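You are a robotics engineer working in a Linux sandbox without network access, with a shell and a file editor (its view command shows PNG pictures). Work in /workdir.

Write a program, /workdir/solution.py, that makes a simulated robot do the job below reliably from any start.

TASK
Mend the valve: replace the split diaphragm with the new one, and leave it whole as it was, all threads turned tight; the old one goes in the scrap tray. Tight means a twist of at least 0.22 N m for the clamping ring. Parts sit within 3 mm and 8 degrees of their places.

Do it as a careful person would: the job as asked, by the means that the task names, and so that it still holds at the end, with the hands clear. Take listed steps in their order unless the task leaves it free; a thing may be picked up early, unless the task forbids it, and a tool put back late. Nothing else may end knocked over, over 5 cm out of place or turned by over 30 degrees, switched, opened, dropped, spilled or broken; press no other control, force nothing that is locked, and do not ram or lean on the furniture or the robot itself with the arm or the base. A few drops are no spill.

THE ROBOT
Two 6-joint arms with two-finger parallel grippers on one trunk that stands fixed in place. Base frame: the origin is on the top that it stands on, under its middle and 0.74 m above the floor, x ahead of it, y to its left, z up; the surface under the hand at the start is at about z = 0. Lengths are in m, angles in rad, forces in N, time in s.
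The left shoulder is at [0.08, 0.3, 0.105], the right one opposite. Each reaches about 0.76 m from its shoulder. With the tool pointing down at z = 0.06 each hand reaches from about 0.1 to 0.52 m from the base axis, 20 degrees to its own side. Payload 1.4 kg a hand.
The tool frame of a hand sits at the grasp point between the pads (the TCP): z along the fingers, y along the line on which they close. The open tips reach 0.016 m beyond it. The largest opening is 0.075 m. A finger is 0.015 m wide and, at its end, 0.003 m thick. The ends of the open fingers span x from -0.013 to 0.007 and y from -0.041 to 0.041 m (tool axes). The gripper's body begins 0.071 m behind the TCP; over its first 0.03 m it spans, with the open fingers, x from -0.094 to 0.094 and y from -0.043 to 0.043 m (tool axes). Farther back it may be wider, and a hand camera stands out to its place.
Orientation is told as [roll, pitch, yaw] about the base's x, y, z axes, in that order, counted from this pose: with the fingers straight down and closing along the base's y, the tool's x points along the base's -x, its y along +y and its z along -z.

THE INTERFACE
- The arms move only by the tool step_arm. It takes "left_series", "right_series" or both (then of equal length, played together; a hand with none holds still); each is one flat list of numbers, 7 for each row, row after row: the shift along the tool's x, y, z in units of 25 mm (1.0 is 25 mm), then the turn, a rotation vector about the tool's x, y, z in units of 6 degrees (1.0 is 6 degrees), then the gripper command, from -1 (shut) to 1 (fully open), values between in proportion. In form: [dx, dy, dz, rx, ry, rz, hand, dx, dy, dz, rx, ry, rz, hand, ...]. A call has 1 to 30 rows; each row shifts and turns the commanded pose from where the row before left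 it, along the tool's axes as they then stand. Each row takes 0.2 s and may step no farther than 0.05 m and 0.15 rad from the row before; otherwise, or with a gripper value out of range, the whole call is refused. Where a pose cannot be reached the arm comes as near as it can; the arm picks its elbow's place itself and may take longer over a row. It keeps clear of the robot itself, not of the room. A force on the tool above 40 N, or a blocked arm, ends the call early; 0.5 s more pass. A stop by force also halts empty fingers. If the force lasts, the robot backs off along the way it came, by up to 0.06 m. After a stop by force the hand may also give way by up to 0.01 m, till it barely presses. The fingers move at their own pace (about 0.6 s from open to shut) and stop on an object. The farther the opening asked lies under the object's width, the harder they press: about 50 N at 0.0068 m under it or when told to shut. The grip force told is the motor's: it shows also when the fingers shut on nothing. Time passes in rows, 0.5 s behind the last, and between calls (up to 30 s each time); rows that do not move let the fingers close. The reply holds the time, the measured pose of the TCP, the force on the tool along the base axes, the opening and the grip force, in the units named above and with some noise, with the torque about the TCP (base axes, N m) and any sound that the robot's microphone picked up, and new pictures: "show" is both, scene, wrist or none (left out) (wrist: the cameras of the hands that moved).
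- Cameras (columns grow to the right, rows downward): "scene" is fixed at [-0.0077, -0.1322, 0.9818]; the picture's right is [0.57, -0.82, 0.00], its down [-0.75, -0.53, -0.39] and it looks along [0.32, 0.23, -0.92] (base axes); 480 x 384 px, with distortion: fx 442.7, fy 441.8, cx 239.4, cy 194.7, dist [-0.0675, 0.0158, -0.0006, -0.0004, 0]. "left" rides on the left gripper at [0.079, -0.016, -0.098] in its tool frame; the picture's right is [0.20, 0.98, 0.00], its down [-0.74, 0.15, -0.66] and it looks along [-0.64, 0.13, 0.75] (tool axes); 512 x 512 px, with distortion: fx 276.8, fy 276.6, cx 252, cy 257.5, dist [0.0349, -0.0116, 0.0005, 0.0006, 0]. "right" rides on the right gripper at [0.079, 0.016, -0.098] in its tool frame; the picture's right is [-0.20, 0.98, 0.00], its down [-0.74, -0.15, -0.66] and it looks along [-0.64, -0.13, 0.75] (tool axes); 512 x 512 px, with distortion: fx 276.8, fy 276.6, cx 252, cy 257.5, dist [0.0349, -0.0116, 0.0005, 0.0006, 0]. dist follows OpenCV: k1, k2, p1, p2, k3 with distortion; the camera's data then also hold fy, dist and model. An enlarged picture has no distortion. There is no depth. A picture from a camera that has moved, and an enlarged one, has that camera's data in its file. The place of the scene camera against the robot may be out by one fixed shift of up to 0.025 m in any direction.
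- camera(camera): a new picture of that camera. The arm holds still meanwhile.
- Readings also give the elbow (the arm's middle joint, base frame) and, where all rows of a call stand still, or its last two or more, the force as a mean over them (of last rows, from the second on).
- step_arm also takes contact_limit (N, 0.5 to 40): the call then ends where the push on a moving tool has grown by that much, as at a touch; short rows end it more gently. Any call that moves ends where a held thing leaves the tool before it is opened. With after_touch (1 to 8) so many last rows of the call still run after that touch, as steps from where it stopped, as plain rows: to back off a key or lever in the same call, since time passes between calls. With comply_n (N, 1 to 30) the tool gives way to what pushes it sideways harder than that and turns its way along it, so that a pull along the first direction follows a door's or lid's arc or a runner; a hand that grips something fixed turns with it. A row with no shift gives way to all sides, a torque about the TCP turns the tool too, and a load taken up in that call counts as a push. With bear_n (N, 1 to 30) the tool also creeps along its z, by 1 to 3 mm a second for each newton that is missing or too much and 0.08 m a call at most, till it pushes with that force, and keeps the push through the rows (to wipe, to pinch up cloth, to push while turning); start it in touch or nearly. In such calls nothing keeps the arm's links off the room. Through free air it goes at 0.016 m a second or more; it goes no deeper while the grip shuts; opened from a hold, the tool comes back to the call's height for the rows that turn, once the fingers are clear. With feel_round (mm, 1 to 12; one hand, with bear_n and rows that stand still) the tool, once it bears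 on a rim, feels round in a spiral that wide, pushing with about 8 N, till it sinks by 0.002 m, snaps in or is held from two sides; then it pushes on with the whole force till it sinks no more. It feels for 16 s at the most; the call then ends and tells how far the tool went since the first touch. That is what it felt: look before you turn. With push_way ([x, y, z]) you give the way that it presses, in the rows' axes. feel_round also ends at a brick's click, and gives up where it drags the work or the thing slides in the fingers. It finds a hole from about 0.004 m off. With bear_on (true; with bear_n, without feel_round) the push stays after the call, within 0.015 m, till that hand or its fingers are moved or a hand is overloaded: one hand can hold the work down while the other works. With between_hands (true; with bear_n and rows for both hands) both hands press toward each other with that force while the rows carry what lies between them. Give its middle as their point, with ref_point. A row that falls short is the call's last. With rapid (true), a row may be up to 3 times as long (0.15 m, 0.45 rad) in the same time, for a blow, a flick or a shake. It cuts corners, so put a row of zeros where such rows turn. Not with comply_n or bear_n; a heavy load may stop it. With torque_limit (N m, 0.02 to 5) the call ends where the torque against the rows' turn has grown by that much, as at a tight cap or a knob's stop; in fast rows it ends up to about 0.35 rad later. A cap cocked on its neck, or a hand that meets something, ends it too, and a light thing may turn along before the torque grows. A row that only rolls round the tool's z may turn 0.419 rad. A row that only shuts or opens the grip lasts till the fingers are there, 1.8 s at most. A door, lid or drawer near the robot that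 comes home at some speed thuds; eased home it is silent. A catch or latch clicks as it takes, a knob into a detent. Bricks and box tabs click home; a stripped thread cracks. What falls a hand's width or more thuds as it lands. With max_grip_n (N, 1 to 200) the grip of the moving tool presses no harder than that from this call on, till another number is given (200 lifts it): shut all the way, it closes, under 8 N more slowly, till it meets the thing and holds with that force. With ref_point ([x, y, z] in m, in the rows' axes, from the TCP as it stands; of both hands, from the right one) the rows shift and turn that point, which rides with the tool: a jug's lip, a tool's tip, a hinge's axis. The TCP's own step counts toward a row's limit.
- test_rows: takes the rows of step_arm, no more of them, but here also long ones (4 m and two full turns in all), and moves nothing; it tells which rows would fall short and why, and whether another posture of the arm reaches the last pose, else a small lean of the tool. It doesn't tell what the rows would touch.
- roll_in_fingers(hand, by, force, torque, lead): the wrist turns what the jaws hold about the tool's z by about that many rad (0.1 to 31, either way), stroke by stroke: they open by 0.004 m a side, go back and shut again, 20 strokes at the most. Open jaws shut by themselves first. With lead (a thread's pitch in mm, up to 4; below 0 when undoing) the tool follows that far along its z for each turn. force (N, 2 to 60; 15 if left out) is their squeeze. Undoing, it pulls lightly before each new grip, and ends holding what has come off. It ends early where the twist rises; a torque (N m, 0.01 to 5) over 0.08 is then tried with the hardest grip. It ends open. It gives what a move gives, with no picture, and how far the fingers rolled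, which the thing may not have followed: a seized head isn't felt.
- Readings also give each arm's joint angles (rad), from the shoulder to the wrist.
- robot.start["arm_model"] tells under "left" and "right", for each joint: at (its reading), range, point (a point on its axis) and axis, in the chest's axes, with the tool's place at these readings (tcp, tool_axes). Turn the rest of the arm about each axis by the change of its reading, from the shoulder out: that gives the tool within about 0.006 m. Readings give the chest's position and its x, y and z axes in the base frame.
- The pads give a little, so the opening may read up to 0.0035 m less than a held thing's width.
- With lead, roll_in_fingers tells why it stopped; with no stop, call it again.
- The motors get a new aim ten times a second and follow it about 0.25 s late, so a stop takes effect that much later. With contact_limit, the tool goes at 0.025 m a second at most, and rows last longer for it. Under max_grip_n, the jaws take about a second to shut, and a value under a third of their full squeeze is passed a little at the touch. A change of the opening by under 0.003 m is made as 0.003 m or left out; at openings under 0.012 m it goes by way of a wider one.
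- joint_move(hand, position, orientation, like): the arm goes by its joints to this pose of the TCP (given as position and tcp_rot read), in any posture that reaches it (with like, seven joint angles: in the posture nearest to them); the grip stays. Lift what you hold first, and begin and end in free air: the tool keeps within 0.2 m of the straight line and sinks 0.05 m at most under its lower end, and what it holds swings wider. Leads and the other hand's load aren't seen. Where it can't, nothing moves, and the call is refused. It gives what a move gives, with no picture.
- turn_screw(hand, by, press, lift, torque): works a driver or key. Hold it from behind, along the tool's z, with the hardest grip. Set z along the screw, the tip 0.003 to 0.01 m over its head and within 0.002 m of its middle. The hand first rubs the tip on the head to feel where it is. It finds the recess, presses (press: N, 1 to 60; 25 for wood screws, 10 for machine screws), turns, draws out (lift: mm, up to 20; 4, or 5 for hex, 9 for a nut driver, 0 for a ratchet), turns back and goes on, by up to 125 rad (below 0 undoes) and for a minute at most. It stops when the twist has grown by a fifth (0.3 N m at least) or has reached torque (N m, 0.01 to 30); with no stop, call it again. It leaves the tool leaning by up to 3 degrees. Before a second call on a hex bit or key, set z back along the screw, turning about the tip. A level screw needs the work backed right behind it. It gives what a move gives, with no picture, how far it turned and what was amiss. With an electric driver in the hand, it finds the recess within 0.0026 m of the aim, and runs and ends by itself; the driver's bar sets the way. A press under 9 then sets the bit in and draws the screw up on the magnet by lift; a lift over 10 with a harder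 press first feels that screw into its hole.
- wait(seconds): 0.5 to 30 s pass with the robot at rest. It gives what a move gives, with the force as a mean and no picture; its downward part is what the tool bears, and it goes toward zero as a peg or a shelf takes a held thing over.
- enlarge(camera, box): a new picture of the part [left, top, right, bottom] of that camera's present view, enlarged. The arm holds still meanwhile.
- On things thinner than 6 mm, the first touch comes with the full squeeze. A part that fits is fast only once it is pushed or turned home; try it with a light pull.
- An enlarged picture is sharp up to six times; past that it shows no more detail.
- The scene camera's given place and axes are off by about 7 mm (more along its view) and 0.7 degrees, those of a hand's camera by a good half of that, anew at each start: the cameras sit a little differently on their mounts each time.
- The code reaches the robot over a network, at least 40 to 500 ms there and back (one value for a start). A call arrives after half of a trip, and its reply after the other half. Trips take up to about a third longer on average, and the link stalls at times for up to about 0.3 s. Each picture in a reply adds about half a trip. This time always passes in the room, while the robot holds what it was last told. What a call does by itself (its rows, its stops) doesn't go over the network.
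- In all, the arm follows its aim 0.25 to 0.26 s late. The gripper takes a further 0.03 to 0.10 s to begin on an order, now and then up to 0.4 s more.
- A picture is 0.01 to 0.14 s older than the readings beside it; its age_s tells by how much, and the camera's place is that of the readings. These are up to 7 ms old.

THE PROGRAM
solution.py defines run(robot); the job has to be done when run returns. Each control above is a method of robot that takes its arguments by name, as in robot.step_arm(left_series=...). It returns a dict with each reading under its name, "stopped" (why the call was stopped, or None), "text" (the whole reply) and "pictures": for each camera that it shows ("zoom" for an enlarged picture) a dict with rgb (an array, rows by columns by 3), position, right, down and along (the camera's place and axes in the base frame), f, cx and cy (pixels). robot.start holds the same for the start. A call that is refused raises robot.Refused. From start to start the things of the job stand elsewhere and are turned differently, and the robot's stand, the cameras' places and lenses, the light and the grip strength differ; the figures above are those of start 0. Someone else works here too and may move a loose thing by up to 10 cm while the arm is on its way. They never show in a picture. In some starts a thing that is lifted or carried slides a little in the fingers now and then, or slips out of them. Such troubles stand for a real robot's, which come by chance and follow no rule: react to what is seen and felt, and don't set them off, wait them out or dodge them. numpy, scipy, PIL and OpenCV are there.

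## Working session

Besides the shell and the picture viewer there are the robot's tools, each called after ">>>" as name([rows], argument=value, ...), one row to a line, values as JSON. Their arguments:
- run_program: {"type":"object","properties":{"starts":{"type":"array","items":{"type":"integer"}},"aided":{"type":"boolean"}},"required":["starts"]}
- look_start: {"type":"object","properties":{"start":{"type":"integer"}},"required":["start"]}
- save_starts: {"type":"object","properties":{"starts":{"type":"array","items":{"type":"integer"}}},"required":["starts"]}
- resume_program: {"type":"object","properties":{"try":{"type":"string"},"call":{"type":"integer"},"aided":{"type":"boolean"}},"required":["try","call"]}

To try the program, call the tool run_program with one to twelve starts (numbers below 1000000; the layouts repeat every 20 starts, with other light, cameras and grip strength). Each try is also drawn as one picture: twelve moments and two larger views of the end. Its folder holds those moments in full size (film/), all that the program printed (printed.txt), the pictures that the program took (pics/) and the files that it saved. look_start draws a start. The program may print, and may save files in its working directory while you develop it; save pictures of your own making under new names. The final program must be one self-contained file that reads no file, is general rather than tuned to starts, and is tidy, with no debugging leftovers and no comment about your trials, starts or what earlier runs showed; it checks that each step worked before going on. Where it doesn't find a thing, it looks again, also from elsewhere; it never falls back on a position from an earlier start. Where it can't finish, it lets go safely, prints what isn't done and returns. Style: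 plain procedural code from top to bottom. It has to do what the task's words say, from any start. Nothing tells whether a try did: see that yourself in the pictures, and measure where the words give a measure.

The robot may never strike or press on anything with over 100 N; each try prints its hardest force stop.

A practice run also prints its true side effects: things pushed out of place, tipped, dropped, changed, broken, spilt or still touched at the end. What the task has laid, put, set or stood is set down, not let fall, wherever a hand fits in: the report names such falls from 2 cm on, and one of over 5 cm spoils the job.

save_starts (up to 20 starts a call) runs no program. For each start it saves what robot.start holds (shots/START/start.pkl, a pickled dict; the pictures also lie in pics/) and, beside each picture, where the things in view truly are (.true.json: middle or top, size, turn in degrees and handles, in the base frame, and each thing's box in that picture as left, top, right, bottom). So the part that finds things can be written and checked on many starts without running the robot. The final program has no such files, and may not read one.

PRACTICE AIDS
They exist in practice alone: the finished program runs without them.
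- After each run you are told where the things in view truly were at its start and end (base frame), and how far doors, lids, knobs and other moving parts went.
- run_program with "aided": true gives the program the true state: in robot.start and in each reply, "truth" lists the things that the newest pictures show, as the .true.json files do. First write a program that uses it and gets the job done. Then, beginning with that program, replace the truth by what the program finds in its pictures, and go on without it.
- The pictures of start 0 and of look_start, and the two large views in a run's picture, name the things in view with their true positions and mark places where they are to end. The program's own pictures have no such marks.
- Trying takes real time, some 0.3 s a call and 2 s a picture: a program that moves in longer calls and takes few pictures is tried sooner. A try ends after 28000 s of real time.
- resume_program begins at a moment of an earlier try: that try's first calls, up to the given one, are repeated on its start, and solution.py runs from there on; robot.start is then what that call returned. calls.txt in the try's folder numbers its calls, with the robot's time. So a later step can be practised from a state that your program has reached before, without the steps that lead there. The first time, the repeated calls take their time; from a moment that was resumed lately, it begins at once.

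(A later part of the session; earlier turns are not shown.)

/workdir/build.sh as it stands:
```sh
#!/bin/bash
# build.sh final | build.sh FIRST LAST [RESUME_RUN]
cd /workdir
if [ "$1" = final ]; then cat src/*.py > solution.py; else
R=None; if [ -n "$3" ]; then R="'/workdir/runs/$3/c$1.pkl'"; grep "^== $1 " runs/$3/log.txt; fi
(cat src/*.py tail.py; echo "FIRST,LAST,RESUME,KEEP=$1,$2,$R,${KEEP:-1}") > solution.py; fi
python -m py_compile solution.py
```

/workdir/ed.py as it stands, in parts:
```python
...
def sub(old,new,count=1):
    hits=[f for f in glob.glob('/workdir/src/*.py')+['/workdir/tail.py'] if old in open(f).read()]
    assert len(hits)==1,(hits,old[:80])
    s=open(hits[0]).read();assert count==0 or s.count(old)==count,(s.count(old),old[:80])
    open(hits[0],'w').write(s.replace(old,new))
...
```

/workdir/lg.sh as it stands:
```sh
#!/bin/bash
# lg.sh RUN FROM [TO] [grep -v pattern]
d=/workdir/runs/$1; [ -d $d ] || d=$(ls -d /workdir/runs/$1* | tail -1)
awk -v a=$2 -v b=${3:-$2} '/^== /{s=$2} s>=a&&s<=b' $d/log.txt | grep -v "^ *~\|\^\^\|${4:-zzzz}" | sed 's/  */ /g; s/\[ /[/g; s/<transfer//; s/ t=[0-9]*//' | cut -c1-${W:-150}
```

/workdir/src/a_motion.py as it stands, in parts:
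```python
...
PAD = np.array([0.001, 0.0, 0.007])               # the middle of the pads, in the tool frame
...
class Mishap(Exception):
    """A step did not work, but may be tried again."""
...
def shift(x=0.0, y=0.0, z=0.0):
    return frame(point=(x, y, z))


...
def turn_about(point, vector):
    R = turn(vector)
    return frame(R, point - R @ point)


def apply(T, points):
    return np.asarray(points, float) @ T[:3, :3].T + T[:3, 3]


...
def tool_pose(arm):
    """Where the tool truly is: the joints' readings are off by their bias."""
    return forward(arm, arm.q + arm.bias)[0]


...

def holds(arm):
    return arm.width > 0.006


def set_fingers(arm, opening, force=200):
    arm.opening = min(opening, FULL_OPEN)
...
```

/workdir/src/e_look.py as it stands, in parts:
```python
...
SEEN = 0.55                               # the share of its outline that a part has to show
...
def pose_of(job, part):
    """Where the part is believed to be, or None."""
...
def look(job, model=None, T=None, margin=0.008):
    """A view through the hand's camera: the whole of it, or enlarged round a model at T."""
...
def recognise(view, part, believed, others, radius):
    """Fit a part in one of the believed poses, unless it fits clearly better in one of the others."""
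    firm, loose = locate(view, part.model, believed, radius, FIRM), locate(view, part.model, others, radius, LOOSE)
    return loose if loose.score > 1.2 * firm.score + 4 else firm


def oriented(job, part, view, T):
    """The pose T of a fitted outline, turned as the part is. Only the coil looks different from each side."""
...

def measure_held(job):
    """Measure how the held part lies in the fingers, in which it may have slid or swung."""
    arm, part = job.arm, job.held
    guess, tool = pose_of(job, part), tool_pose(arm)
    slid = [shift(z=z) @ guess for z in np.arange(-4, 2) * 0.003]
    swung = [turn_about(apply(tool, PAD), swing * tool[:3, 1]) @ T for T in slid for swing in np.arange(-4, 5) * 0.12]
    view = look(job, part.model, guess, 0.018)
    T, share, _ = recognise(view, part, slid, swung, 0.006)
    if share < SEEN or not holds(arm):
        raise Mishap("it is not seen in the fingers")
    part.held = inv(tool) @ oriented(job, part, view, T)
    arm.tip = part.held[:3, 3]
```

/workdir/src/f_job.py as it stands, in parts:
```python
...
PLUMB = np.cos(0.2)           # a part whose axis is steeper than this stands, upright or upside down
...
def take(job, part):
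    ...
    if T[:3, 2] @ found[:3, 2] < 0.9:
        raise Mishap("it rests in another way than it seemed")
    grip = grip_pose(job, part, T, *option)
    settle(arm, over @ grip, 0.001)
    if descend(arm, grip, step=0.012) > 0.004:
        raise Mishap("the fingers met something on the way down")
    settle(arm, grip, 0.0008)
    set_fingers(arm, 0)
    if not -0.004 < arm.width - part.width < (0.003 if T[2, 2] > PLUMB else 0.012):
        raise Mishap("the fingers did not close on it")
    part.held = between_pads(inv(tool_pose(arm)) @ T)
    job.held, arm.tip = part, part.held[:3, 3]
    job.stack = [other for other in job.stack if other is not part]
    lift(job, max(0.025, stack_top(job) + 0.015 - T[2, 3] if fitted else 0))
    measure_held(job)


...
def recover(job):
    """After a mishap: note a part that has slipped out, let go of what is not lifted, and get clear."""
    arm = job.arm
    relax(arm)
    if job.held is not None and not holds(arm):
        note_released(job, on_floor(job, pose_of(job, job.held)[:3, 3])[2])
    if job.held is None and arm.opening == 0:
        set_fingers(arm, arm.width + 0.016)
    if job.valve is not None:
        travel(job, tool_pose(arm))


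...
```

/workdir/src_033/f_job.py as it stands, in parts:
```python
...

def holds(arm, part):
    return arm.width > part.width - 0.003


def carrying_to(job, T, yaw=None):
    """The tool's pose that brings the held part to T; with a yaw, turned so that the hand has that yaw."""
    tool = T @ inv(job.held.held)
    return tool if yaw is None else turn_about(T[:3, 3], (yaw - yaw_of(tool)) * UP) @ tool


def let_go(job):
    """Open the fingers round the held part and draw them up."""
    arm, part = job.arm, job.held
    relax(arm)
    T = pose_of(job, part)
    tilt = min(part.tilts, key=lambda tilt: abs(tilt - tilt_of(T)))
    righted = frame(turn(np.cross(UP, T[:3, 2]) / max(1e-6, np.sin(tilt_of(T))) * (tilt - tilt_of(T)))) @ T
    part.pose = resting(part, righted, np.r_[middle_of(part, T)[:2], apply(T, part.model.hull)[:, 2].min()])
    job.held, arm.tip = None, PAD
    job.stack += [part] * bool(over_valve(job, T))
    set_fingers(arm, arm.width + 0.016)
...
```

```bash
cd /workdir && for s in 114 116; do W=220 ./lg.sh 040_start$s 9 9 | head -50; echo; done
```

```text
== 9 take the ring off call 182 real 358
 move travel<find err=[-0. 0.2 -2.1] n=183 tip=[333.2 99. 128.9] F=[-1.8, 1.55, -1.28] Tz=0.05 w=75.0 pull=[6 17 -24 21 -7 -5]
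 move travel<find err=[-0.6 -0.1 -0.2] n=184 tip=[331. 100.1 130.8] F=[-1.99, 1.6, -1.43] Tz=-0.02 w=75.0 pull=[4 17 -22 18 -8 -6]
 fit 51 n=185 closely<measure_valve share=0.98 at=[331.5 99.6 0.3] tilt=0.003 off=[-0.1 -0.6 0.3 -2.7 0.7 0.8]
 fit 52 n=186 measure_part<find share=0.71 at=[331.3 100.6 45.5] tilt=0.006 off=[-0.3 0.4 6.5 3. 4.8 0. ]
 move travel<take err=[0.5 0.6 -0.6] n=187 tip=[331.8 101.2 130.4] F=[-1.57, 1.16, -1.15] Tz=0.05 w=67.0 pull=[-5 6 -11 10 -13 -7]
 fit 53 n=188 closely<measure_valve share=0.97 at=[332.2 101.3 -0.2] tilt=0.002 off=[0.7 1.1 -0.2 -0.6 1.8 2.4]
 move take<take_off err=[-1.8 -0.1 -2.4] n=189 tip=[329.6 100.5 81.2] F=[0.1, -0.03, 1.04] Tz=0.0 w=67.0 pull=[-8 11 11 1 -12 -6]
 fit 54 n=190 measure_part<take share=0.80 at=[330.9 101. 45.3] tilt=0.003 off=[-0.7 0.8 6.3 2.2 1.9 0. ]
 move settle<take err=[-0.7 -0.7 -0.7] n=191 tip=[330.2 100.3 82.7] F=[1.18, -1.19, 0.21] Tz=0.05 w=67.0 pull=[-11 -32 9 -1 -10 -9]
 move settle<take err=[-0.2 0.1 -0.6] n=192 tip=[330.8 101.1 82.8] F=[0.95, -1.06, 0.08] Tz=0.03 w=67.0 pull=[-9 -36 7 2 -12 -9]
 move descend<take err=[-0.2 0.3 1.9] n=193 tip=[330.8 101.3 72.7] F=[1.31, -1.2, 0.37] Tz=0.01 w=67.0 pull=[-7 -27 18 -9 -9 -8]
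 move descend<take err=[-0.1 -0. -0.6] n=194 tip=[330.8 101. 58.2] F=[-0.38, -0.31, 0.59] Tz=-0.01 w=67.0 pull=[-7 6 19 -7 -9 8]
 descend take<take_off [] 0.9 n=194 tip=[330.8 101. 58.2] F=[-0.38, -0.31, 0.59] Tz=-0.01 w=67.0 pull=[-7 6 19 -7 -9 8]
 set_fingers take<take_off [0] n=195 tip=[330.8 101. 57.9] F=[0.12, -0.2, 3.14] Tz=-0.08 w=48.7 pull=[-7 6 18 -6 -9 8]
 [196 step_arm] {'stopped': 'stopped in row 9 (left hand): the held thing left the tool; the commanded pose is now the measured one', 'stopped in row 9 (left hand)': 'the held thing left the tool; the commanded pose is n
 PRINT 197 Trying to take the ring off: stopped in row 9 (left hand): the held thing left the tool; the commanded pose is now the measured one
 relax recover<attempt [] n=198 tip=[334.2 98.9 87.9] F=[-0.36, 0.19, -1.98] Tz=0.01 w=14.6 pull=[-1 -12 -3 6 -1 0]
 move travel<recover err=[-1.6 1.4 -1.9] n=199 tip=[332.6 100.2 119.2] F=[-2.08, 1.62, -3.05] Tz=-0.02 w=14.6 pull=[0 12 -29 16 0 2]
 move travel<recover err=[-0.7 0.4 -0.5] n=200 tip=[333.5 99.3 120.6] F=[-1.42, 1.0, -2.88] Tz=-0.03 w=14.6 pull=[0 4 -26 -3 -1 10]
 move travel<park err=[-3.2 0.5 1.5] n=201 tip=[231.8 445.5 122.3] F=[1.25, 0.29, -1.64] Tz=-0.01 w=14.6 pull=[-10 -24 8 12 -2 7]
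 fit 55 n=203 measure_held<park share=0.22 at=[225.6 437.7 106.8] tilt=0.219 off=[-6.2 -7.8 -3.5 -170.1 144.8 7.4]
 PRINT 203 Trying to take the ring off: it is not seen in the fingers
 relax recover<attempt [] n=204 tip=[232.2 445.2 122.1] F=[-0.19, -0.25, -2.24] Tz=-0.02 w=14.6 pull=[-1 -8 -9 6 -3 0]
 move travel<recover err=[0.1 0. 0. ] n=205 tip=[232.3 445.2 122.1] F=[-0.45, -0.47, -2.63] Tz=0.0 w=14.6 pull=[-2 -8 -9 6 -3 0]
 move travel<park err=[-0.3 -0.9 1.7] n=206 tip=[212.2 419.1 71.5] F=[1.33, 0.66, -1.44] Tz=-0.02 w=14.6 pull=[-4 -20 11 -8 13 18]
 fit 56 n=208 measure_held<park share=0.21 at=[208.9 407.2 59.2] tilt=0.268 off=[-3.4 -11.9 -0.2 -255. 69.3 5.1]
 PRINT 208 Trying to take the ring off: it is not seen in the fingers
 relax recover<attempt [] n=209 tip=[212.6 418.3 71.2] F=[0.36, -0.07, -1.84] Tz=-0.04 w=14.6 pull=[-2 -7 -8 3 0 1]
 move travel<recover err=[0. 0. 0.] n=210 tip=[212.6 418.3 71.2] F=[0.26, -0.13, -2.1] Tz=0.0 w=14.6 pull=[-2 -7 -8 3 0 1]
 move travel<park err=[0.5 0.3 -0.8] n=211 tip=[328. 452.8 69. ] F=[-1.22, -0.67, -2.54] Tz=0.01 w=14.6 pull=[5 10 -26 16 7 11]
 fit 57 n=213 measure_held<park share=0.24 at=[327.8 439.1 56.9] tilt=0.335 off=[-0.2 -13.7 -0.1 -337.5 3.3 14.8]
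 PRINT 213 Trying to take the ring off: it is not seen in the fingers
 relax recover<attempt [] n=214 tip=[328.3 453. 69.4] F=[-1.16, -0.25, -2.37] Tz=-0.01 w=14.6 pull=[1 -6 -7 4 -1 3]
 move travel<recover err=[0.1 0. 0.1] n=215 tip=[328.4 453. 69.5] F=[-0.75, -0.14, -2.27] Tz=0.03 w=14.6 pull=[1 -6 -6 4 -1 3]
 move travel<park err=[-2.4 -1.7 -0.2] n=216 tip=[232.6 443.3 69.6] F=[1.31, 0.46, -1.71] Tz=0.02 w=14.6 pull=[-5 -17 4 10 -14 -11]
 fit 58 n=218 measure_held<park share=0.24 at=[223.7 437. 55.3] tilt=0.232 off=[-8.8 -6.3 -2.3 -135. 181.7 -1.2]
 PRINT 218 Trying to take the ring off: it is not seen in the fingers
 relax recover<attempt [] n=219 tip=[232.6 443.5 69.5] F=[-0.34, -0.49, -2.17] Tz=0.02 w=14.6 pull=[1 -6 -9 2 -3 3]
 move travel<recover err=[0. 0. -0.] n=220 tip=[232.6 443.5 69.4] F=[-0.44, -0.42, -2.57] Tz=0.02 w=14.6 pull=[1 -5 -10 4 -2 3]
 move travel<park err=[2.1 0.1 0.5] n=221 tip=[182.1 450.1 70.3] F=[1.56, 0.61, -1.16] Tz=0.04 w=14.6 pull=[-2 -20 10 13 -1 -4]
 fit 59 n=223 measure_held<park share=0.24 at=[170.4 450. 56. ] tilt=0.268 off=[-11.7 -0.1 -2.3 -12.4 279. -3.1]
 PRINT 223 Trying to take the ring off: it is not seen in the fingers
 relax recover<attempt [] n=224 tip=[182.3 450.2 70.1] F=[-0.05, 0.2, -1.91] Tz=-0.01 w=14.6 pull=[-2 -6 -9 5 -2 0]
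 move travel<recover err=[0. 0. 0.] n=225 tip=[182.3 450.2 70.1] F=[0.41, 0.07, -1.97] Tz=-0.03 w=14.6 pull=[-2 -6 -9 5 -2 0]
 PRINT 225 Trying to take the ring off: there is no room in the tray
 relax recover<attempt [] n=226 tip=[182.5 449.9 69.9] F=[0.29, -0.07, -2.04] Tz=0.0 w=14.6 pull=[0 -4 -10 4 1 3]
 move travel<recover err=[0. 0. 0.] n=227 tip=[182.5 449.9 69.9] F=[-0.15, 0.01, -1.86] Tz=0.02 w=14.6 pull=[0 -4 -10 4 1 3]
 PRINT 227 Trying to take the ring off: there is no room in the tray
 relax recover<attempt [] n=228 tip=[182.5 449.9 70. ] F=[-0.19, 0.1, -2.3] Tz=0.02 w=14.6 pull=[1 -4 -8 3 2 3]

== 9 take the ring off call 182 real 374
 move travel<find err=[0.3 0.2 4.5] n=183 tip=[405.4 81.9 135.5] F=[-0.11, 0.29, -1.08] Tz=0.03 w=75.0 pull=[12 -18 -20 6 -4 8]
 move travel<find err=[-0.4 0.8 -4.6] n=184 tip=[405.3 82.1 126.4] F=[0.31, -0.32, 0.81] Tz=-0.01 w=75.0 pull=[11 38 -21 9 -10 10]
 fit 48 n=185 closely<measure_valve share=1.00 at=[406. 81.6 0.2] tilt=0.002 off=[0.3 0.3 0.2 0.1 1.6 1. ]
 fit 49 n=186 measure_part<find share=0.70 at=[405.2 81.6 45.3] tilt=0.003 off=[-0.4 0.4 6.3 2. 2.5 -0. ]
 move travel<take err=[-0.6 0. -5.2] n=187 tip=[404.1 81.8 125.8] F=[-2.4, 1.86, -1.0] Tz=0.01 w=67.0 pull=[10 37 -46 24 -6 9]
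 move travel<take err=[-0.1 0.3 3.9] n=188 tip=[405.2 81.9 134.9] F=[2.39, -1.36, 1.42] Tz=0.01 w=67.0 pull=[10 -7 -15 6 13 11]
 fit 50 n=189 closely<measure_valve share=1.00 at=[406.5 81.6 0.2] tilt=0.004 off=[0.9 0.4 0.2 -0.5 -3.6 0.9]
 move take<take_off err=[0.9 -1.4 -0.6] n=190 tip=[406.2 80.2 82.7] F=[0.08, -0.03, 0.47] Tz=0.01 w=67.0 pull=[10 28 -3 1 14 11]
 fit 51 n=191 measure_part<take share=0.78 at=[404.2 81.5 44.8] tilt=0.003 off=[-1.4 0.3 5.8 2.4 2.5 -0. ]
 move settle<take err=[1. -0.1 -0.8] n=192 tip=[405.2 81.4 82.1] F=[1.79, -0.84, 0.46] Tz=0.03 w=67.0 pull=[11 -22 7 -7 11 9]
 move descend<take err=[-0.4 -0.4 -0.3] n=193 tip=[403.8 81.1 69.8] F=[2.07, -1.4, 0.13] Tz=-0.01 w=67.0 pull=[9 -20 5 -7 -9 7]
 move descend<take err=[-0.4 0.3 -0.5] n=194 tip=[403.8 81.9 57.6] F=[1.9, -0.98, 0.34] Tz=0.0 w=67.0 pull=[9 -13 2 -5 14 0]
 descend take<take_off [] 0.8 n=194 tip=[403.8 81.9 57.6] F=[1.9, -0.98, 0.34] Tz=0.0 w=67.0 pull=[9 -13 2 -5 14 0]
 set_fingers take<take_off [0] n=195 tip=[403.9 81.8 57.4] F=[1.81, -0.8, 0.7] Tz=0.0 w=48.5 pull=[8 -11 -2 -1 10 0]
 [196 step_arm] {'stopped': 'stopped in row 7 (left hand): the held thing left the tool; the commanded pose is now the measured one', 'stopped in row 7 (left hand)': 'the held thing left the tool; the commanded pose is n
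 PRINT 197 Trying to take the ring off: stopped in row 7 (left hand): the held thing left the tool; the commanded pose is now the measured one
 relax recover<attempt [] n=198 tip=[407.1 79.7 75.4] F=[-1.7, 1.41, -1.13] Tz=0.0 w=14.5 pull=[5 6 -14 4 3 4]
 move travel<recover err=[0.2 -1.5 -8.6] n=199 tip=[407.3 78.2 112.3] F=[-1.92, 1.3, -3.23] Tz=-0.05 w=14.5 pull=[1 1 -27 12 2 5]
 move travel<recover err=[0.7 -0.2 -8. ] n=200 tip=[407.8 79.5 112.9] F=[1.24, -0.71, -2.19] Tz=0.01 w=14.5 pull=[0 -45 12 -10 -8 12]
 move travel<park err=[1. -2. 3.9] n=201 tip=[408.8 77.5 125.2] F=[-2.31, 1.6, -3.21] Tz=-0.04 w=14.5 pull=[-1 7 -11 6 -6 5]
 move travel<park err=[-1. -1.2 2.3] n=202 tip=[384. 358.8 123.1] F=[2.08, 0.25, -0.91] Tz=-0.01 w=14.5 pull=[-7 -34 15 -17 3 -6]
 fit 52 n=204 measure_held<park share=0.16 at=[386.5 357.9 113. ] tilt=0.355 off=[2.4 -1. 1.9 37.1 -353.7 -8.3]
 PRINT 204 Trying to take the ring off: it is not seen in the fingers
 relax recover<attempt [] n=205 tip=[384. 357.4 122.7] F=[1.13, 0.12, -1.34] Tz=0.03 w=14.5 pull=[-1 -14 -2 -4 -1 -2]
 move travel<recover err=[-0. -0. -0.1] n=206 tip=[384. 357.4 122.6] F=[1.03, 0.2, -1.48] Tz=0.0 w=14.5 pull=[-1 -14 -3 -3 -1 -2]
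 move travel<park err=[-3.1 -2. 1.3] n=207 tip=[339.4 385.5 71.1] F=[1.52, 0.38, -1.33] Tz=0.01 w=14.5 pull=[-9 -17 -1 -15 -10 -9]
 fit 53 n=209 measure_held<park share=0.17 at=[332.7 383.4 61. ] tilt=0.504 off=[-6.7 -2.1 1.9 -149.5 485.6 -0.5]
 PRINT 209 Trying to take the ring off: it is not seen in the fingers
 relax recover<attempt [] n=210 tip=[339.4 384.6 71. ] F=[0.89, 0.46, -1.56] Tz=0.05 w=14.5 pull=[-1 -8 -6 -5 -2 -3]
 move travel<recover err=[-0.1 0. -0. ] n=211 tip=[339.3 384.6 71. ] F=[0.31, -0.19, -1.85] Tz=0.03 w=14.5 pull=[-1 -7 -6 -5 -2 -3]
 move travel<park err=[0.1 1.8 0.3] n=212 tip=[267.6 374.3 70.1] F=[1.03, 0.29, -1.53] Tz=0.02 w=14.5 pull=[-3 -18 1 13 -11 -3]
 fit 54 n=214 measure_held<park share=0.19 at=[265.2 373.4 51.9] tilt=0.102 off=[-2.5 -0.9 -6.2 -36.6 102.5 0.3]
 PRINT 214 Trying to take the ring off: it is not seen in the fingers
 relax recover<attempt [] n=215 tip=[267.6 374.1 70. ] F=[-0.11, -0.12, -1.74] Tz=0.0 w=14.5 pull=[3 -7 -7 -3 -2 -1]
 move travel<recover err=[0. -0. 0.] n=216 tip=[267.6 374.1 70. ] F=[-0.49, -0.19, -2.06] Tz=0.01 w=14.5 pull=[3 -7 -7 -3 -2 -1]
 move travel<park err=[-1.8 -3. -2.8] n=217 tip=[383.2 322. 67. ] F=[-2.24, 0.14, -2.75] Tz=-0.02 w=14.5 pull=[5 5 -24 13 -7 10]
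 fit 55 n=219 measure_held<park share=0.22 at=[379.7 321.5 59.8] tilt=0.241 off=[-3.5 -0.5 4.8 51.8 -245. 4.7]
 PRINT 219 Trying to take the ring off: it is not seen in the fingers
 relax recover<attempt [] n=220 tip=[383.3 322.3 67.3] F=[-1.68, -0.1, -2.41] Tz=0.02 w=14.5 pull=[2 -7 -9 -2 -1 2]
 move travel<recover err=[0.1 -0. 0. ] n=221 tip=[383.4 322.3 67.3] F=[-1.2, 0.25, -2.4] Tz=0.0 w=14.5 pull=[2 -7 -8 -2 -1 2]
 move travel<park err=[3.1 -0.6 -1.5] n=222 tip=[353.1 396.9 68.3] F=[1.87, 0.64, -1.79] Tz=-0.02 w=14.5 pull=[-11 -31 9 -10 3 4]
 fit 56 n=224 measure_held<park share=0.20 at=[343.8 394.7 54.2] tilt=0.199 off=[-9.3 -2.3 -2.1 -41.6 193.7 -0.8]
 PRINT 224 Trying to take the ring off: it is not seen in the fingers
 relax recover<attempt [] n=225 tip=[353.4 396.4 68.1] F=[0.39, 0.18, -1.98] Tz=-0.02 w=14.5 pull=[-2 -11 -8 1 0 1]
 move travel<recover err=[0. 0. 0.] n=226 tip=[353.4 396.4 68.1] F=[0.27, -0.21, -1.87] Tz=0.02 w=14.5 pull=[-2 -11 -8 1 0 1]
 move travel<park err=[-3.6 -3.6 -1.1] n=227 tip=[383.9 326.4 68.7] F=[-2.05, -0.37, -2.77] Tz=-0.01 w=14.5 pull=[-1 15 -37 13 -4 -4]
 fit 57 n=229 measure_held<park share=0.20 at=[380.4 325.8 61.7] tilt=0.247 off=[-3.5 -0.6 5. 58.8 -246.2 5.5]
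 PRINT 229 Trying to take the ring off: it is not seen in the fingers
 relax recover<attempt [] n=230 tip=[384. 327. 69.] F=[-0.9, -0.03, -2.22] Tz=0.01 w=14.5 pull=[-3 -8 -11 -1 -3 1]
```

```bash
cd /workdir && cp -r src src_040 && cat ed.py | head -40 && cat > /tmp/e.py <<'EOF'
from ed import *
sub('''def holds(arm):
    return arm.width > 0.006


''','')
sub('''def measure_held(job):
    """Measure how the held part lies in the fingers, in which it may have slid or swung."""
    arm, part = job.arm, job.held
    guess, tool = pose_of(job, part), tool_pose(arm)
    slid = [shift(z=z) @ guess for z in np.arange(-4, 2) * 0.003]
    swung = [turn_about(apply(tool, PAD), swing * tool[:3, 1]) @ T for T in slid for swing in np.arange(-4, 5) * 0.12]
    view = look(job, part.model, guess, 0.018)
    T, share, _ = recognise(view, part, slid, swung, 0.006)
    if share < SEEN or not holds(arm):
        raise Mishap("it is not seen in the fingers")
    part.held = inv(tool) @ oriented(job, part, view, T)
    arm.tip = part.held[:3, 3]
''','''def holds(arm, part):
    """Whether the fingers are on the part. When it slips out, they shut on nothing or on a thinner one under it."""
    return arm.width > part.width - 0.004


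def measure_held(job):
    """Measure how the held part lies in the fingers, in which it may have slid or swung."""
    arm, part = job.arm, job.held
    guess, tool = pose_of(job, part), tool_pose(arm)
    slid = [shift(z=z) @ guess for z in np.arange(-4, 2) * 0.003]
    for swings, margin in [(np.arange(-4, 5) * 0.12, 0.018), (np.arange(-11, 12) * 0.15, 0.035)]:
        swung = [turn_about(apply(tool, PAD), swing * tool[:3, 1]) @ T for T in slid for swing in swings]
        view = look(job, part.model, guess, margin)
        T, share, _ = recognise(view, part, slid, swung, 0.006)
        if share >= SEEN and holds(arm, part):
            part.held = inv(tool) @ oriented(job, part, view, T)
            arm.tip = part.held[:3, 3]
            return
    raise Mishap("it is not seen in the fingers")
''')
sub('''    if not -0.004 < arm.width - part.width < (0.003 if T[2, 2] > PLUMB else 0.012):
''','''    if not holds(arm, part) or arm.width > part.width + (0.003 if T[2, 2] > PLUMB else 0.012):
''')
sub('''    if job.held is not None and not holds(arm):
''','''    if job.held is not None and not holds(arm, job.held):
''')
EOF
./py /tmp/e.py; grep -n "holds(" src/*.py; python lint.py; ./build.sh 9 11 040_start114
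```

```text
import glob
def sub(old,new,count=1):
    hits=[f for f in glob.glob('/workdir/src/*.py')+['/workdir/tail.py'] if old in open(f).read()]
    assert len(hits)==1,(hits,old[:80])
    s=open(hits[0]).read();assert count==0 or s.count(old)==count,(s.count(old),old[:80])
    open(hits[0],'w').write(s.replace(old,new))
def fn(name,new):
    """replace a whole top-level function"""
    import re
    for f in glob.glob('/workdir/src/*.py'):
        s=open(f).read();m=re.search(r'^def '+name+r'\(.*?\n(?=\n\n\S|\n*\Z)',s,re.S|re.M)
        if m:
            t=s[:m.start()]+new.strip('\n')+'\n'+s[m.end():] if new else s[:m.start()]+s[m.end()+2:]
            open(f,'w').write(t);return
    raise KeyError(name)
src/e_look.py:354:def holds(arm, part):
src/e_look.py:368:        if share >= SEEN and holds(arm, part):
src/f_job.py:159:    if not holds(arm, part) or arm.width > part.width + (0.003 if T[2, 2] > PLUMB else 0.012):
src/f_job.py:503:    if job.held is not None and not holds(arm, job.held):
unused []
lines 1676 longest 120 over 125: 0
== 9 take the ring off call 182 real 358
```

>>> resume_program(try="040_start114", call=182, aided=true)

```text
start 114: the program ran to its end; ended at 552 s after 99 calls; force stops 0; side effects: none; picture: runs/041_start114/film.png
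truly, at the start (base frame, m): returned valve body middle [0.341, 0.096, 0.024], turned -85.0 degrees; new diaphragm middle [0.24, 0.358, 0.019], turned 149.0 degrees; solenoid coil middle [0.344, 0.096, 0.077], turned -85.0 degrees; clamping ring middle [0.341, 0.096, 0.049], turned -85.0 degrees; coil cap middle [0.341, 0.096, 0.104], turned -85.0 degrees; scrap tray top [0.272, -0.145, 0.004], turned -102.0 degrees; valve repair tray middle [0.253, 0.367, 0.006], turned -99.0 degrees; scrap tray middle [0.272, -0.145, 0.014], turned -102.0 degrees; solenoid valve leaflet middle [0.536, 0.0, 0.133], turned -89.0 degrees
truly, at the end (base frame, m): returned valve body middle [0.341, 0.096, 0.024], turned -85.0 degrees; new diaphragm middle [0.24, 0.358, 0.019], turned 149.0 degrees; core tube middle [0.308, 0.449, 0.034], turned -16.0 degrees; solenoid coil middle [0.323, 0.394, 0.024], turned -68.0 degrees; clamping ring middle [0.25, 0.446, 0.015], turned 27.0 degrees; coil cap middle [0.307, 0.29, 0.012], turned -51.0 degrees; split diaphragm middle [0.26, -0.116, 0.018], turned -114.0 degrees; scrap tray top [0.272, -0.145, 0.004], turned -102.0 degrees; scrap tray middle [0.272, -0.145, 0.014], turned -102.0 degrees; solenoid valve leaflet middle [0.536, 0.0, 0.133], turned -89.0 degrees
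Trying to take the ring off: stopped in row 9 (left hand): the held thing left the tool; the commanded pose is now the measured one
calls 281 real 106
```

```bash
cd /workdir && W=200 ./lg.sh 041_start114 9 9 "settle" | sed -n 10,45p; ./build.sh 9 11 040_start116
```

```text
 move descend<take err=[-0.4 -0.4 2.7] n=192 tip=[330.9 101.4 74.1] F=[1.22, -0.9, 0.5] Tz=0.01 w=67.0 pull=[-4 -24 20 -10 -10 11]
 move descend<take err=[-0.5 -0.2 0.2] n=193 tip=[330.9 101.7 59.7] F=[-0.17, -0.14, 0.76] Tz=-0.02 w=67.0 pull=[-7 11 15 -4 -12 8]
 move descend<take err=[-0.3 0.4 0.3] n=194 tip=[331.1 102.3 56.7] F=[-0.27, -0.29, 0.82] Tz=-0.01 w=67.0 pull=[-4 5 14 -4 11 6]
 descend take<take_off [] -0.5 n=194 tip=[331.1 102.3 56.7] F=[-0.27, -0.29, 0.82] Tz=-0.01 w=67.0 pull=[-4 5 14 -4 11 6]
 set_fingers take<take_off [0] n=195 tip=[331.1 102.4 56.6] F=[-0.12, -0.79, 2.31] Tz=-0.02 w=48.7 pull=[-4 4 14 -5 10 8]
 [196 step_arm] {'stopped': 'stopped in row 9 (left hand): the held thing left the tool; the commanded pose is now the measured one', 'stopped in row 9 (left hand)': 'the held thing left the tool; the
 PRINT 197 Trying to take the ring off: stopped in row 9 (left hand): the held thing left the tool; the commanded pose is now the measured one
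 relax recover<attempt [] n=198 tip=[333.1 100.1 88.3] F=[0.13, 0.01, -0.55] Tz=0.0 w=14.6 pull=[-1 -8 -3 8 0 2]
 set_fingers recover<attempt [0.030600000000000002] n=199 tip=[332.6 100.4 99.6] F=[0.05, -0.03, -0.29] Tz=-0.01 w=30.4 pull=[-1 -8 -3 8 0 2]
 move travel<recover err=[-1.3 1.7 1.5] n=200 tip=[331.2 102.1 132.5] F=[-1.44, 0.86, -1.06] Tz=-0.03 w=30.4 pull=[2 17 -18 9 3 5]
 move travel<recover err=[-1.1 0.2 2.4] n=201 tip=[331.5 100.6 133.4] F=[-1.7, 1.35, -1.29] Tz=-0.02 w=30.4 pull=[1 10 -11 -6 -10 12]
 move travel<find err=[-0.6 -0.7 2.4] n=202 tip=[330.9 99.5 133.4] F=[-1.36, 1.15, -0.7] Tz=0.0 w=75.0 pull=[1 21 -10 -3 -7 12]
 fit 55 n=203 closely<measure_valve share=0.98 at=[332.1 100.7 -0. ] tilt=0.001 off=[0.5 0.5 -0. -1. 0.5 1.9]
 fit 56 n=204 measure_part<find share=0.74 at=[331.3 100.5 45.4] tilt=0.005 off=[-0.3 0.3 6.4 2.7 3.8 -0. ]
 move travel<take err=[-0.3 -0.1 -0.2] n=205 tip=[331. 100.4 130.8] F=[0.08, 0.31, 0.34] Tz=-0.03 w=67.0 pull=[2 17 14 -8 15 7]
 fit 57 n=206 closely<measure_valve share=0.98 at=[332.2 101.8 -0.1] tilt=0.003 off=[0.6 1.6 -0.1 3. -1.7 1.9]
 move take<take_off err=[-1.1 1. 0.2] n=207 tip=[330.2 101.4 83.7] F=[-0.17, -0.36, 0.42] Tz=0.04 w=67.0 pull=[-7 19 13 -11 12 -8]
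 fit 58 n=208 measure_part<take share=0.81 at=[331. 100.9 45.4] tilt=0.005 off=[-0.6 0.7 6.4 3.7 3.6 -0. ]
 move descend<take err=[-0.1 0. -0.2] n=209 tip=[331. 100.9 71.6] F=[-0.51, -0.08, 0.74] Tz=-0.04 w=67.0 pull=[-5 14 18 -15 8 -6]
 move descend<take err=[-0.5 -0. 0.8] n=210 tip=[330.6 100.9 60.5] F=[0.25, -0.3, 0.6] Tz=0.01 w=67.0 pull=[-4 11 13 -12 9 -7]
 move descend<take err=[-0.2 0.1 -0.4] n=211 tip=[330.8 101. 56.3] F=[-0.18, -0.3, 0.76] Tz=0.0 w=67.0 pull=[-4 15 16 -14 12 -10]
 descend take<take_off [] -1.1 n=211 tip=[330.8 101. 56.3] F=[-0.18, -0.3, 0.76] Tz=0.0 w=67.0 pull=[-4 15 16 -14 12 -10]
 set_fingers take<take_off [0] n=212 tip=[330.7 100.8 56. ] F=[-0.2, -0.54, 3.88] Tz=-0.04 w=48.7 pull=[-4 14 15 -13 14 -10]
 move lift<take err=[-0.8 1.1 -3.7] n=213 tip=[330. 101.8 117.3] F=[-1.9, 1.08, -2.33] Tz=-0.01 w=48.7 pull=[-3 18 -33 19 9 -4]
 fit 59 n=214 measure_held<take share=0.98 at=[329.7 102. 117.5] tilt=0.013 off=[-0.3 0.2 12.3 0.3 0.2 -0. ]
 move travel<park err=[-2.6 0.5 1.1] n=215 tip=[232.4 445.5 121.9] F=[1.6, 0.49, -0.54] Tz=-0.05 w=48.7 pull=[-3 -18 8 10 -9 13]
 fit 60 n=217 measure_held<park share=0.98 at=[232.5 445.5 121.9] tilt=0.006 off=[0. -0. 12. -0.5 -0.4 -0. ]
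 move travel<set_down err=[-0.6 -0.3 -2.9] n=218 tip=[234.4 444.7 54.8] F=[-0.41, -0.05, -0.9] Tz=-0.03 w=48.7 pull=[7 5 9 -9 -10 13]
 move set_down<park err=[0.7 1.1 -0.3] n=219 tip=[235.7 446.1 21.5] F=[-0.33, 0.15, -0.6] Tz=-0.02 w=48.7 pull=[6 7 10 -5 -11 9]
 move descend<set_down err=[-0.7 0. -0.2] n=220 tip=[234.3 445. 16.4] F=[-0.17, 0.07, -0.75] Tz=-0.02 w=48.7 pull=[6 5 11 -10 -13 5]
 move descend<set_down err=[-0.7 -0.4 0.8] n=221 tip=[234.3 444.6 12.3] F=[-0.53, 0.37, 0.64] Tz=-0.02 w=48.7 pull=[4 6 14 -15 -14 4]
 move descend<set_down err=[-0.8 -0.2 5.4] n=222 tip=[234.2 444.8 11.9] F=[-0.04, 0.32, 6.64] Tz=0.03 w=48.7 pull=[5 14 27 -35 -12 5]
 descend set_down<park [] 8.1 n=222 tip=[234.2 444.8 11.9] F=[-0.04, 0.32, 6.64] Tz=0.03 w=48.7 pull=[5 14 27 -35 -12 5]
 relax let_go<set_down [] n=223 tip=[233.9 445.7 12.9] F=[0.02, 0.06, 2.35] Tz=-0.02 w=48.7 pull=[5 -4 -2 0 1 9]
 set_fingers let_go<set_down [0.06470000000000001] n=224 tip=[234.1 445.8 23.3] F=[-0.23, -0.15, -0.15] Tz=0.02 w=64.5 pull=[5 -5 -2 0 1 9]
 move let_go<set_down err=[1.1 -0.2 0.7] n=225 tip=[235.1 445.6 53.5] F=[-0.11, 0.04, -1.14] Tz=-0.04 w=64.5 pull=[2 -16 -19 14 1 6]
== 9 take the ring off call 182 real 374
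```

>>> resume_program(try="040_start116", call=182, aided=true)

```text
start 116: the program ran to its end; ended at 633 s after 138 calls; force stops 0; side effects: none; picture: runs/042_start116/film.png
truly, at the start (base frame, m): returned valve body middle [0.402, 0.082, 0.024], turned -55.0 degrees; new diaphragm middle [0.258, 0.244, 0.019], turned -92.0 degrees; solenoid coil middle [0.405, 0.084, 0.077], turned -55.0 degrees; clamping ring middle [0.402, 0.082, 0.049], turned -55.0 degrees; coil cap middle [0.402, 0.082, 0.104], turned -55.0 degrees; scrap tray top [0.299, -0.141, 0.004], turned -118.0 degrees; valve repair tray middle [0.32, 0.323, 0.006], turned -92.0 degrees; scrap tray middle [0.299, -0.141, 0.014], turned -118.0 degrees; solenoid valve leaflet middle [0.622, 0.027, 0.133], turned -91.0 degrees
truly, at the end (base frame, m): returned valve body middle [0.402, 0.082, 0.024], turned -55.0 degrees; new diaphragm middle [0.258, 0.244, 0.019], turned -92.0 degrees; core tube middle [0.265, 0.373, 0.034], turned -1.0 degrees; solenoid coil middle [0.32, 0.307, 0.024], turned -88.0 degrees; clamping ring middle [0.383, 0.362, 0.015], turned 174.0 degrees; coil cap middle [0.383, 0.249, 0.012], turned -31.0 degrees; split diaphragm middle [0.295, -0.113, 0.018], turned -82.0 degrees; scrap tray top [0.299, -0.141, 0.004], turned -118.0 degrees; scrap tray middle [0.299, -0.141, 0.014], turned -118.0 degrees; solenoid valve leaflet middle [0.622, 0.027, 0.133], turned -91.0 degrees; valve repair tray middle [0.32, 0.323, 0.006], turned -92.0 degrees
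Trying to take the ring off: stopped in row 7 (left hand): the held thing left the tool; the commanded pose is now the measured one
Trying to take the ring off: stopped in row 11 (left hand): the held thing left the tool; the commanded pose is now the measured one
calls 320 real 119
```

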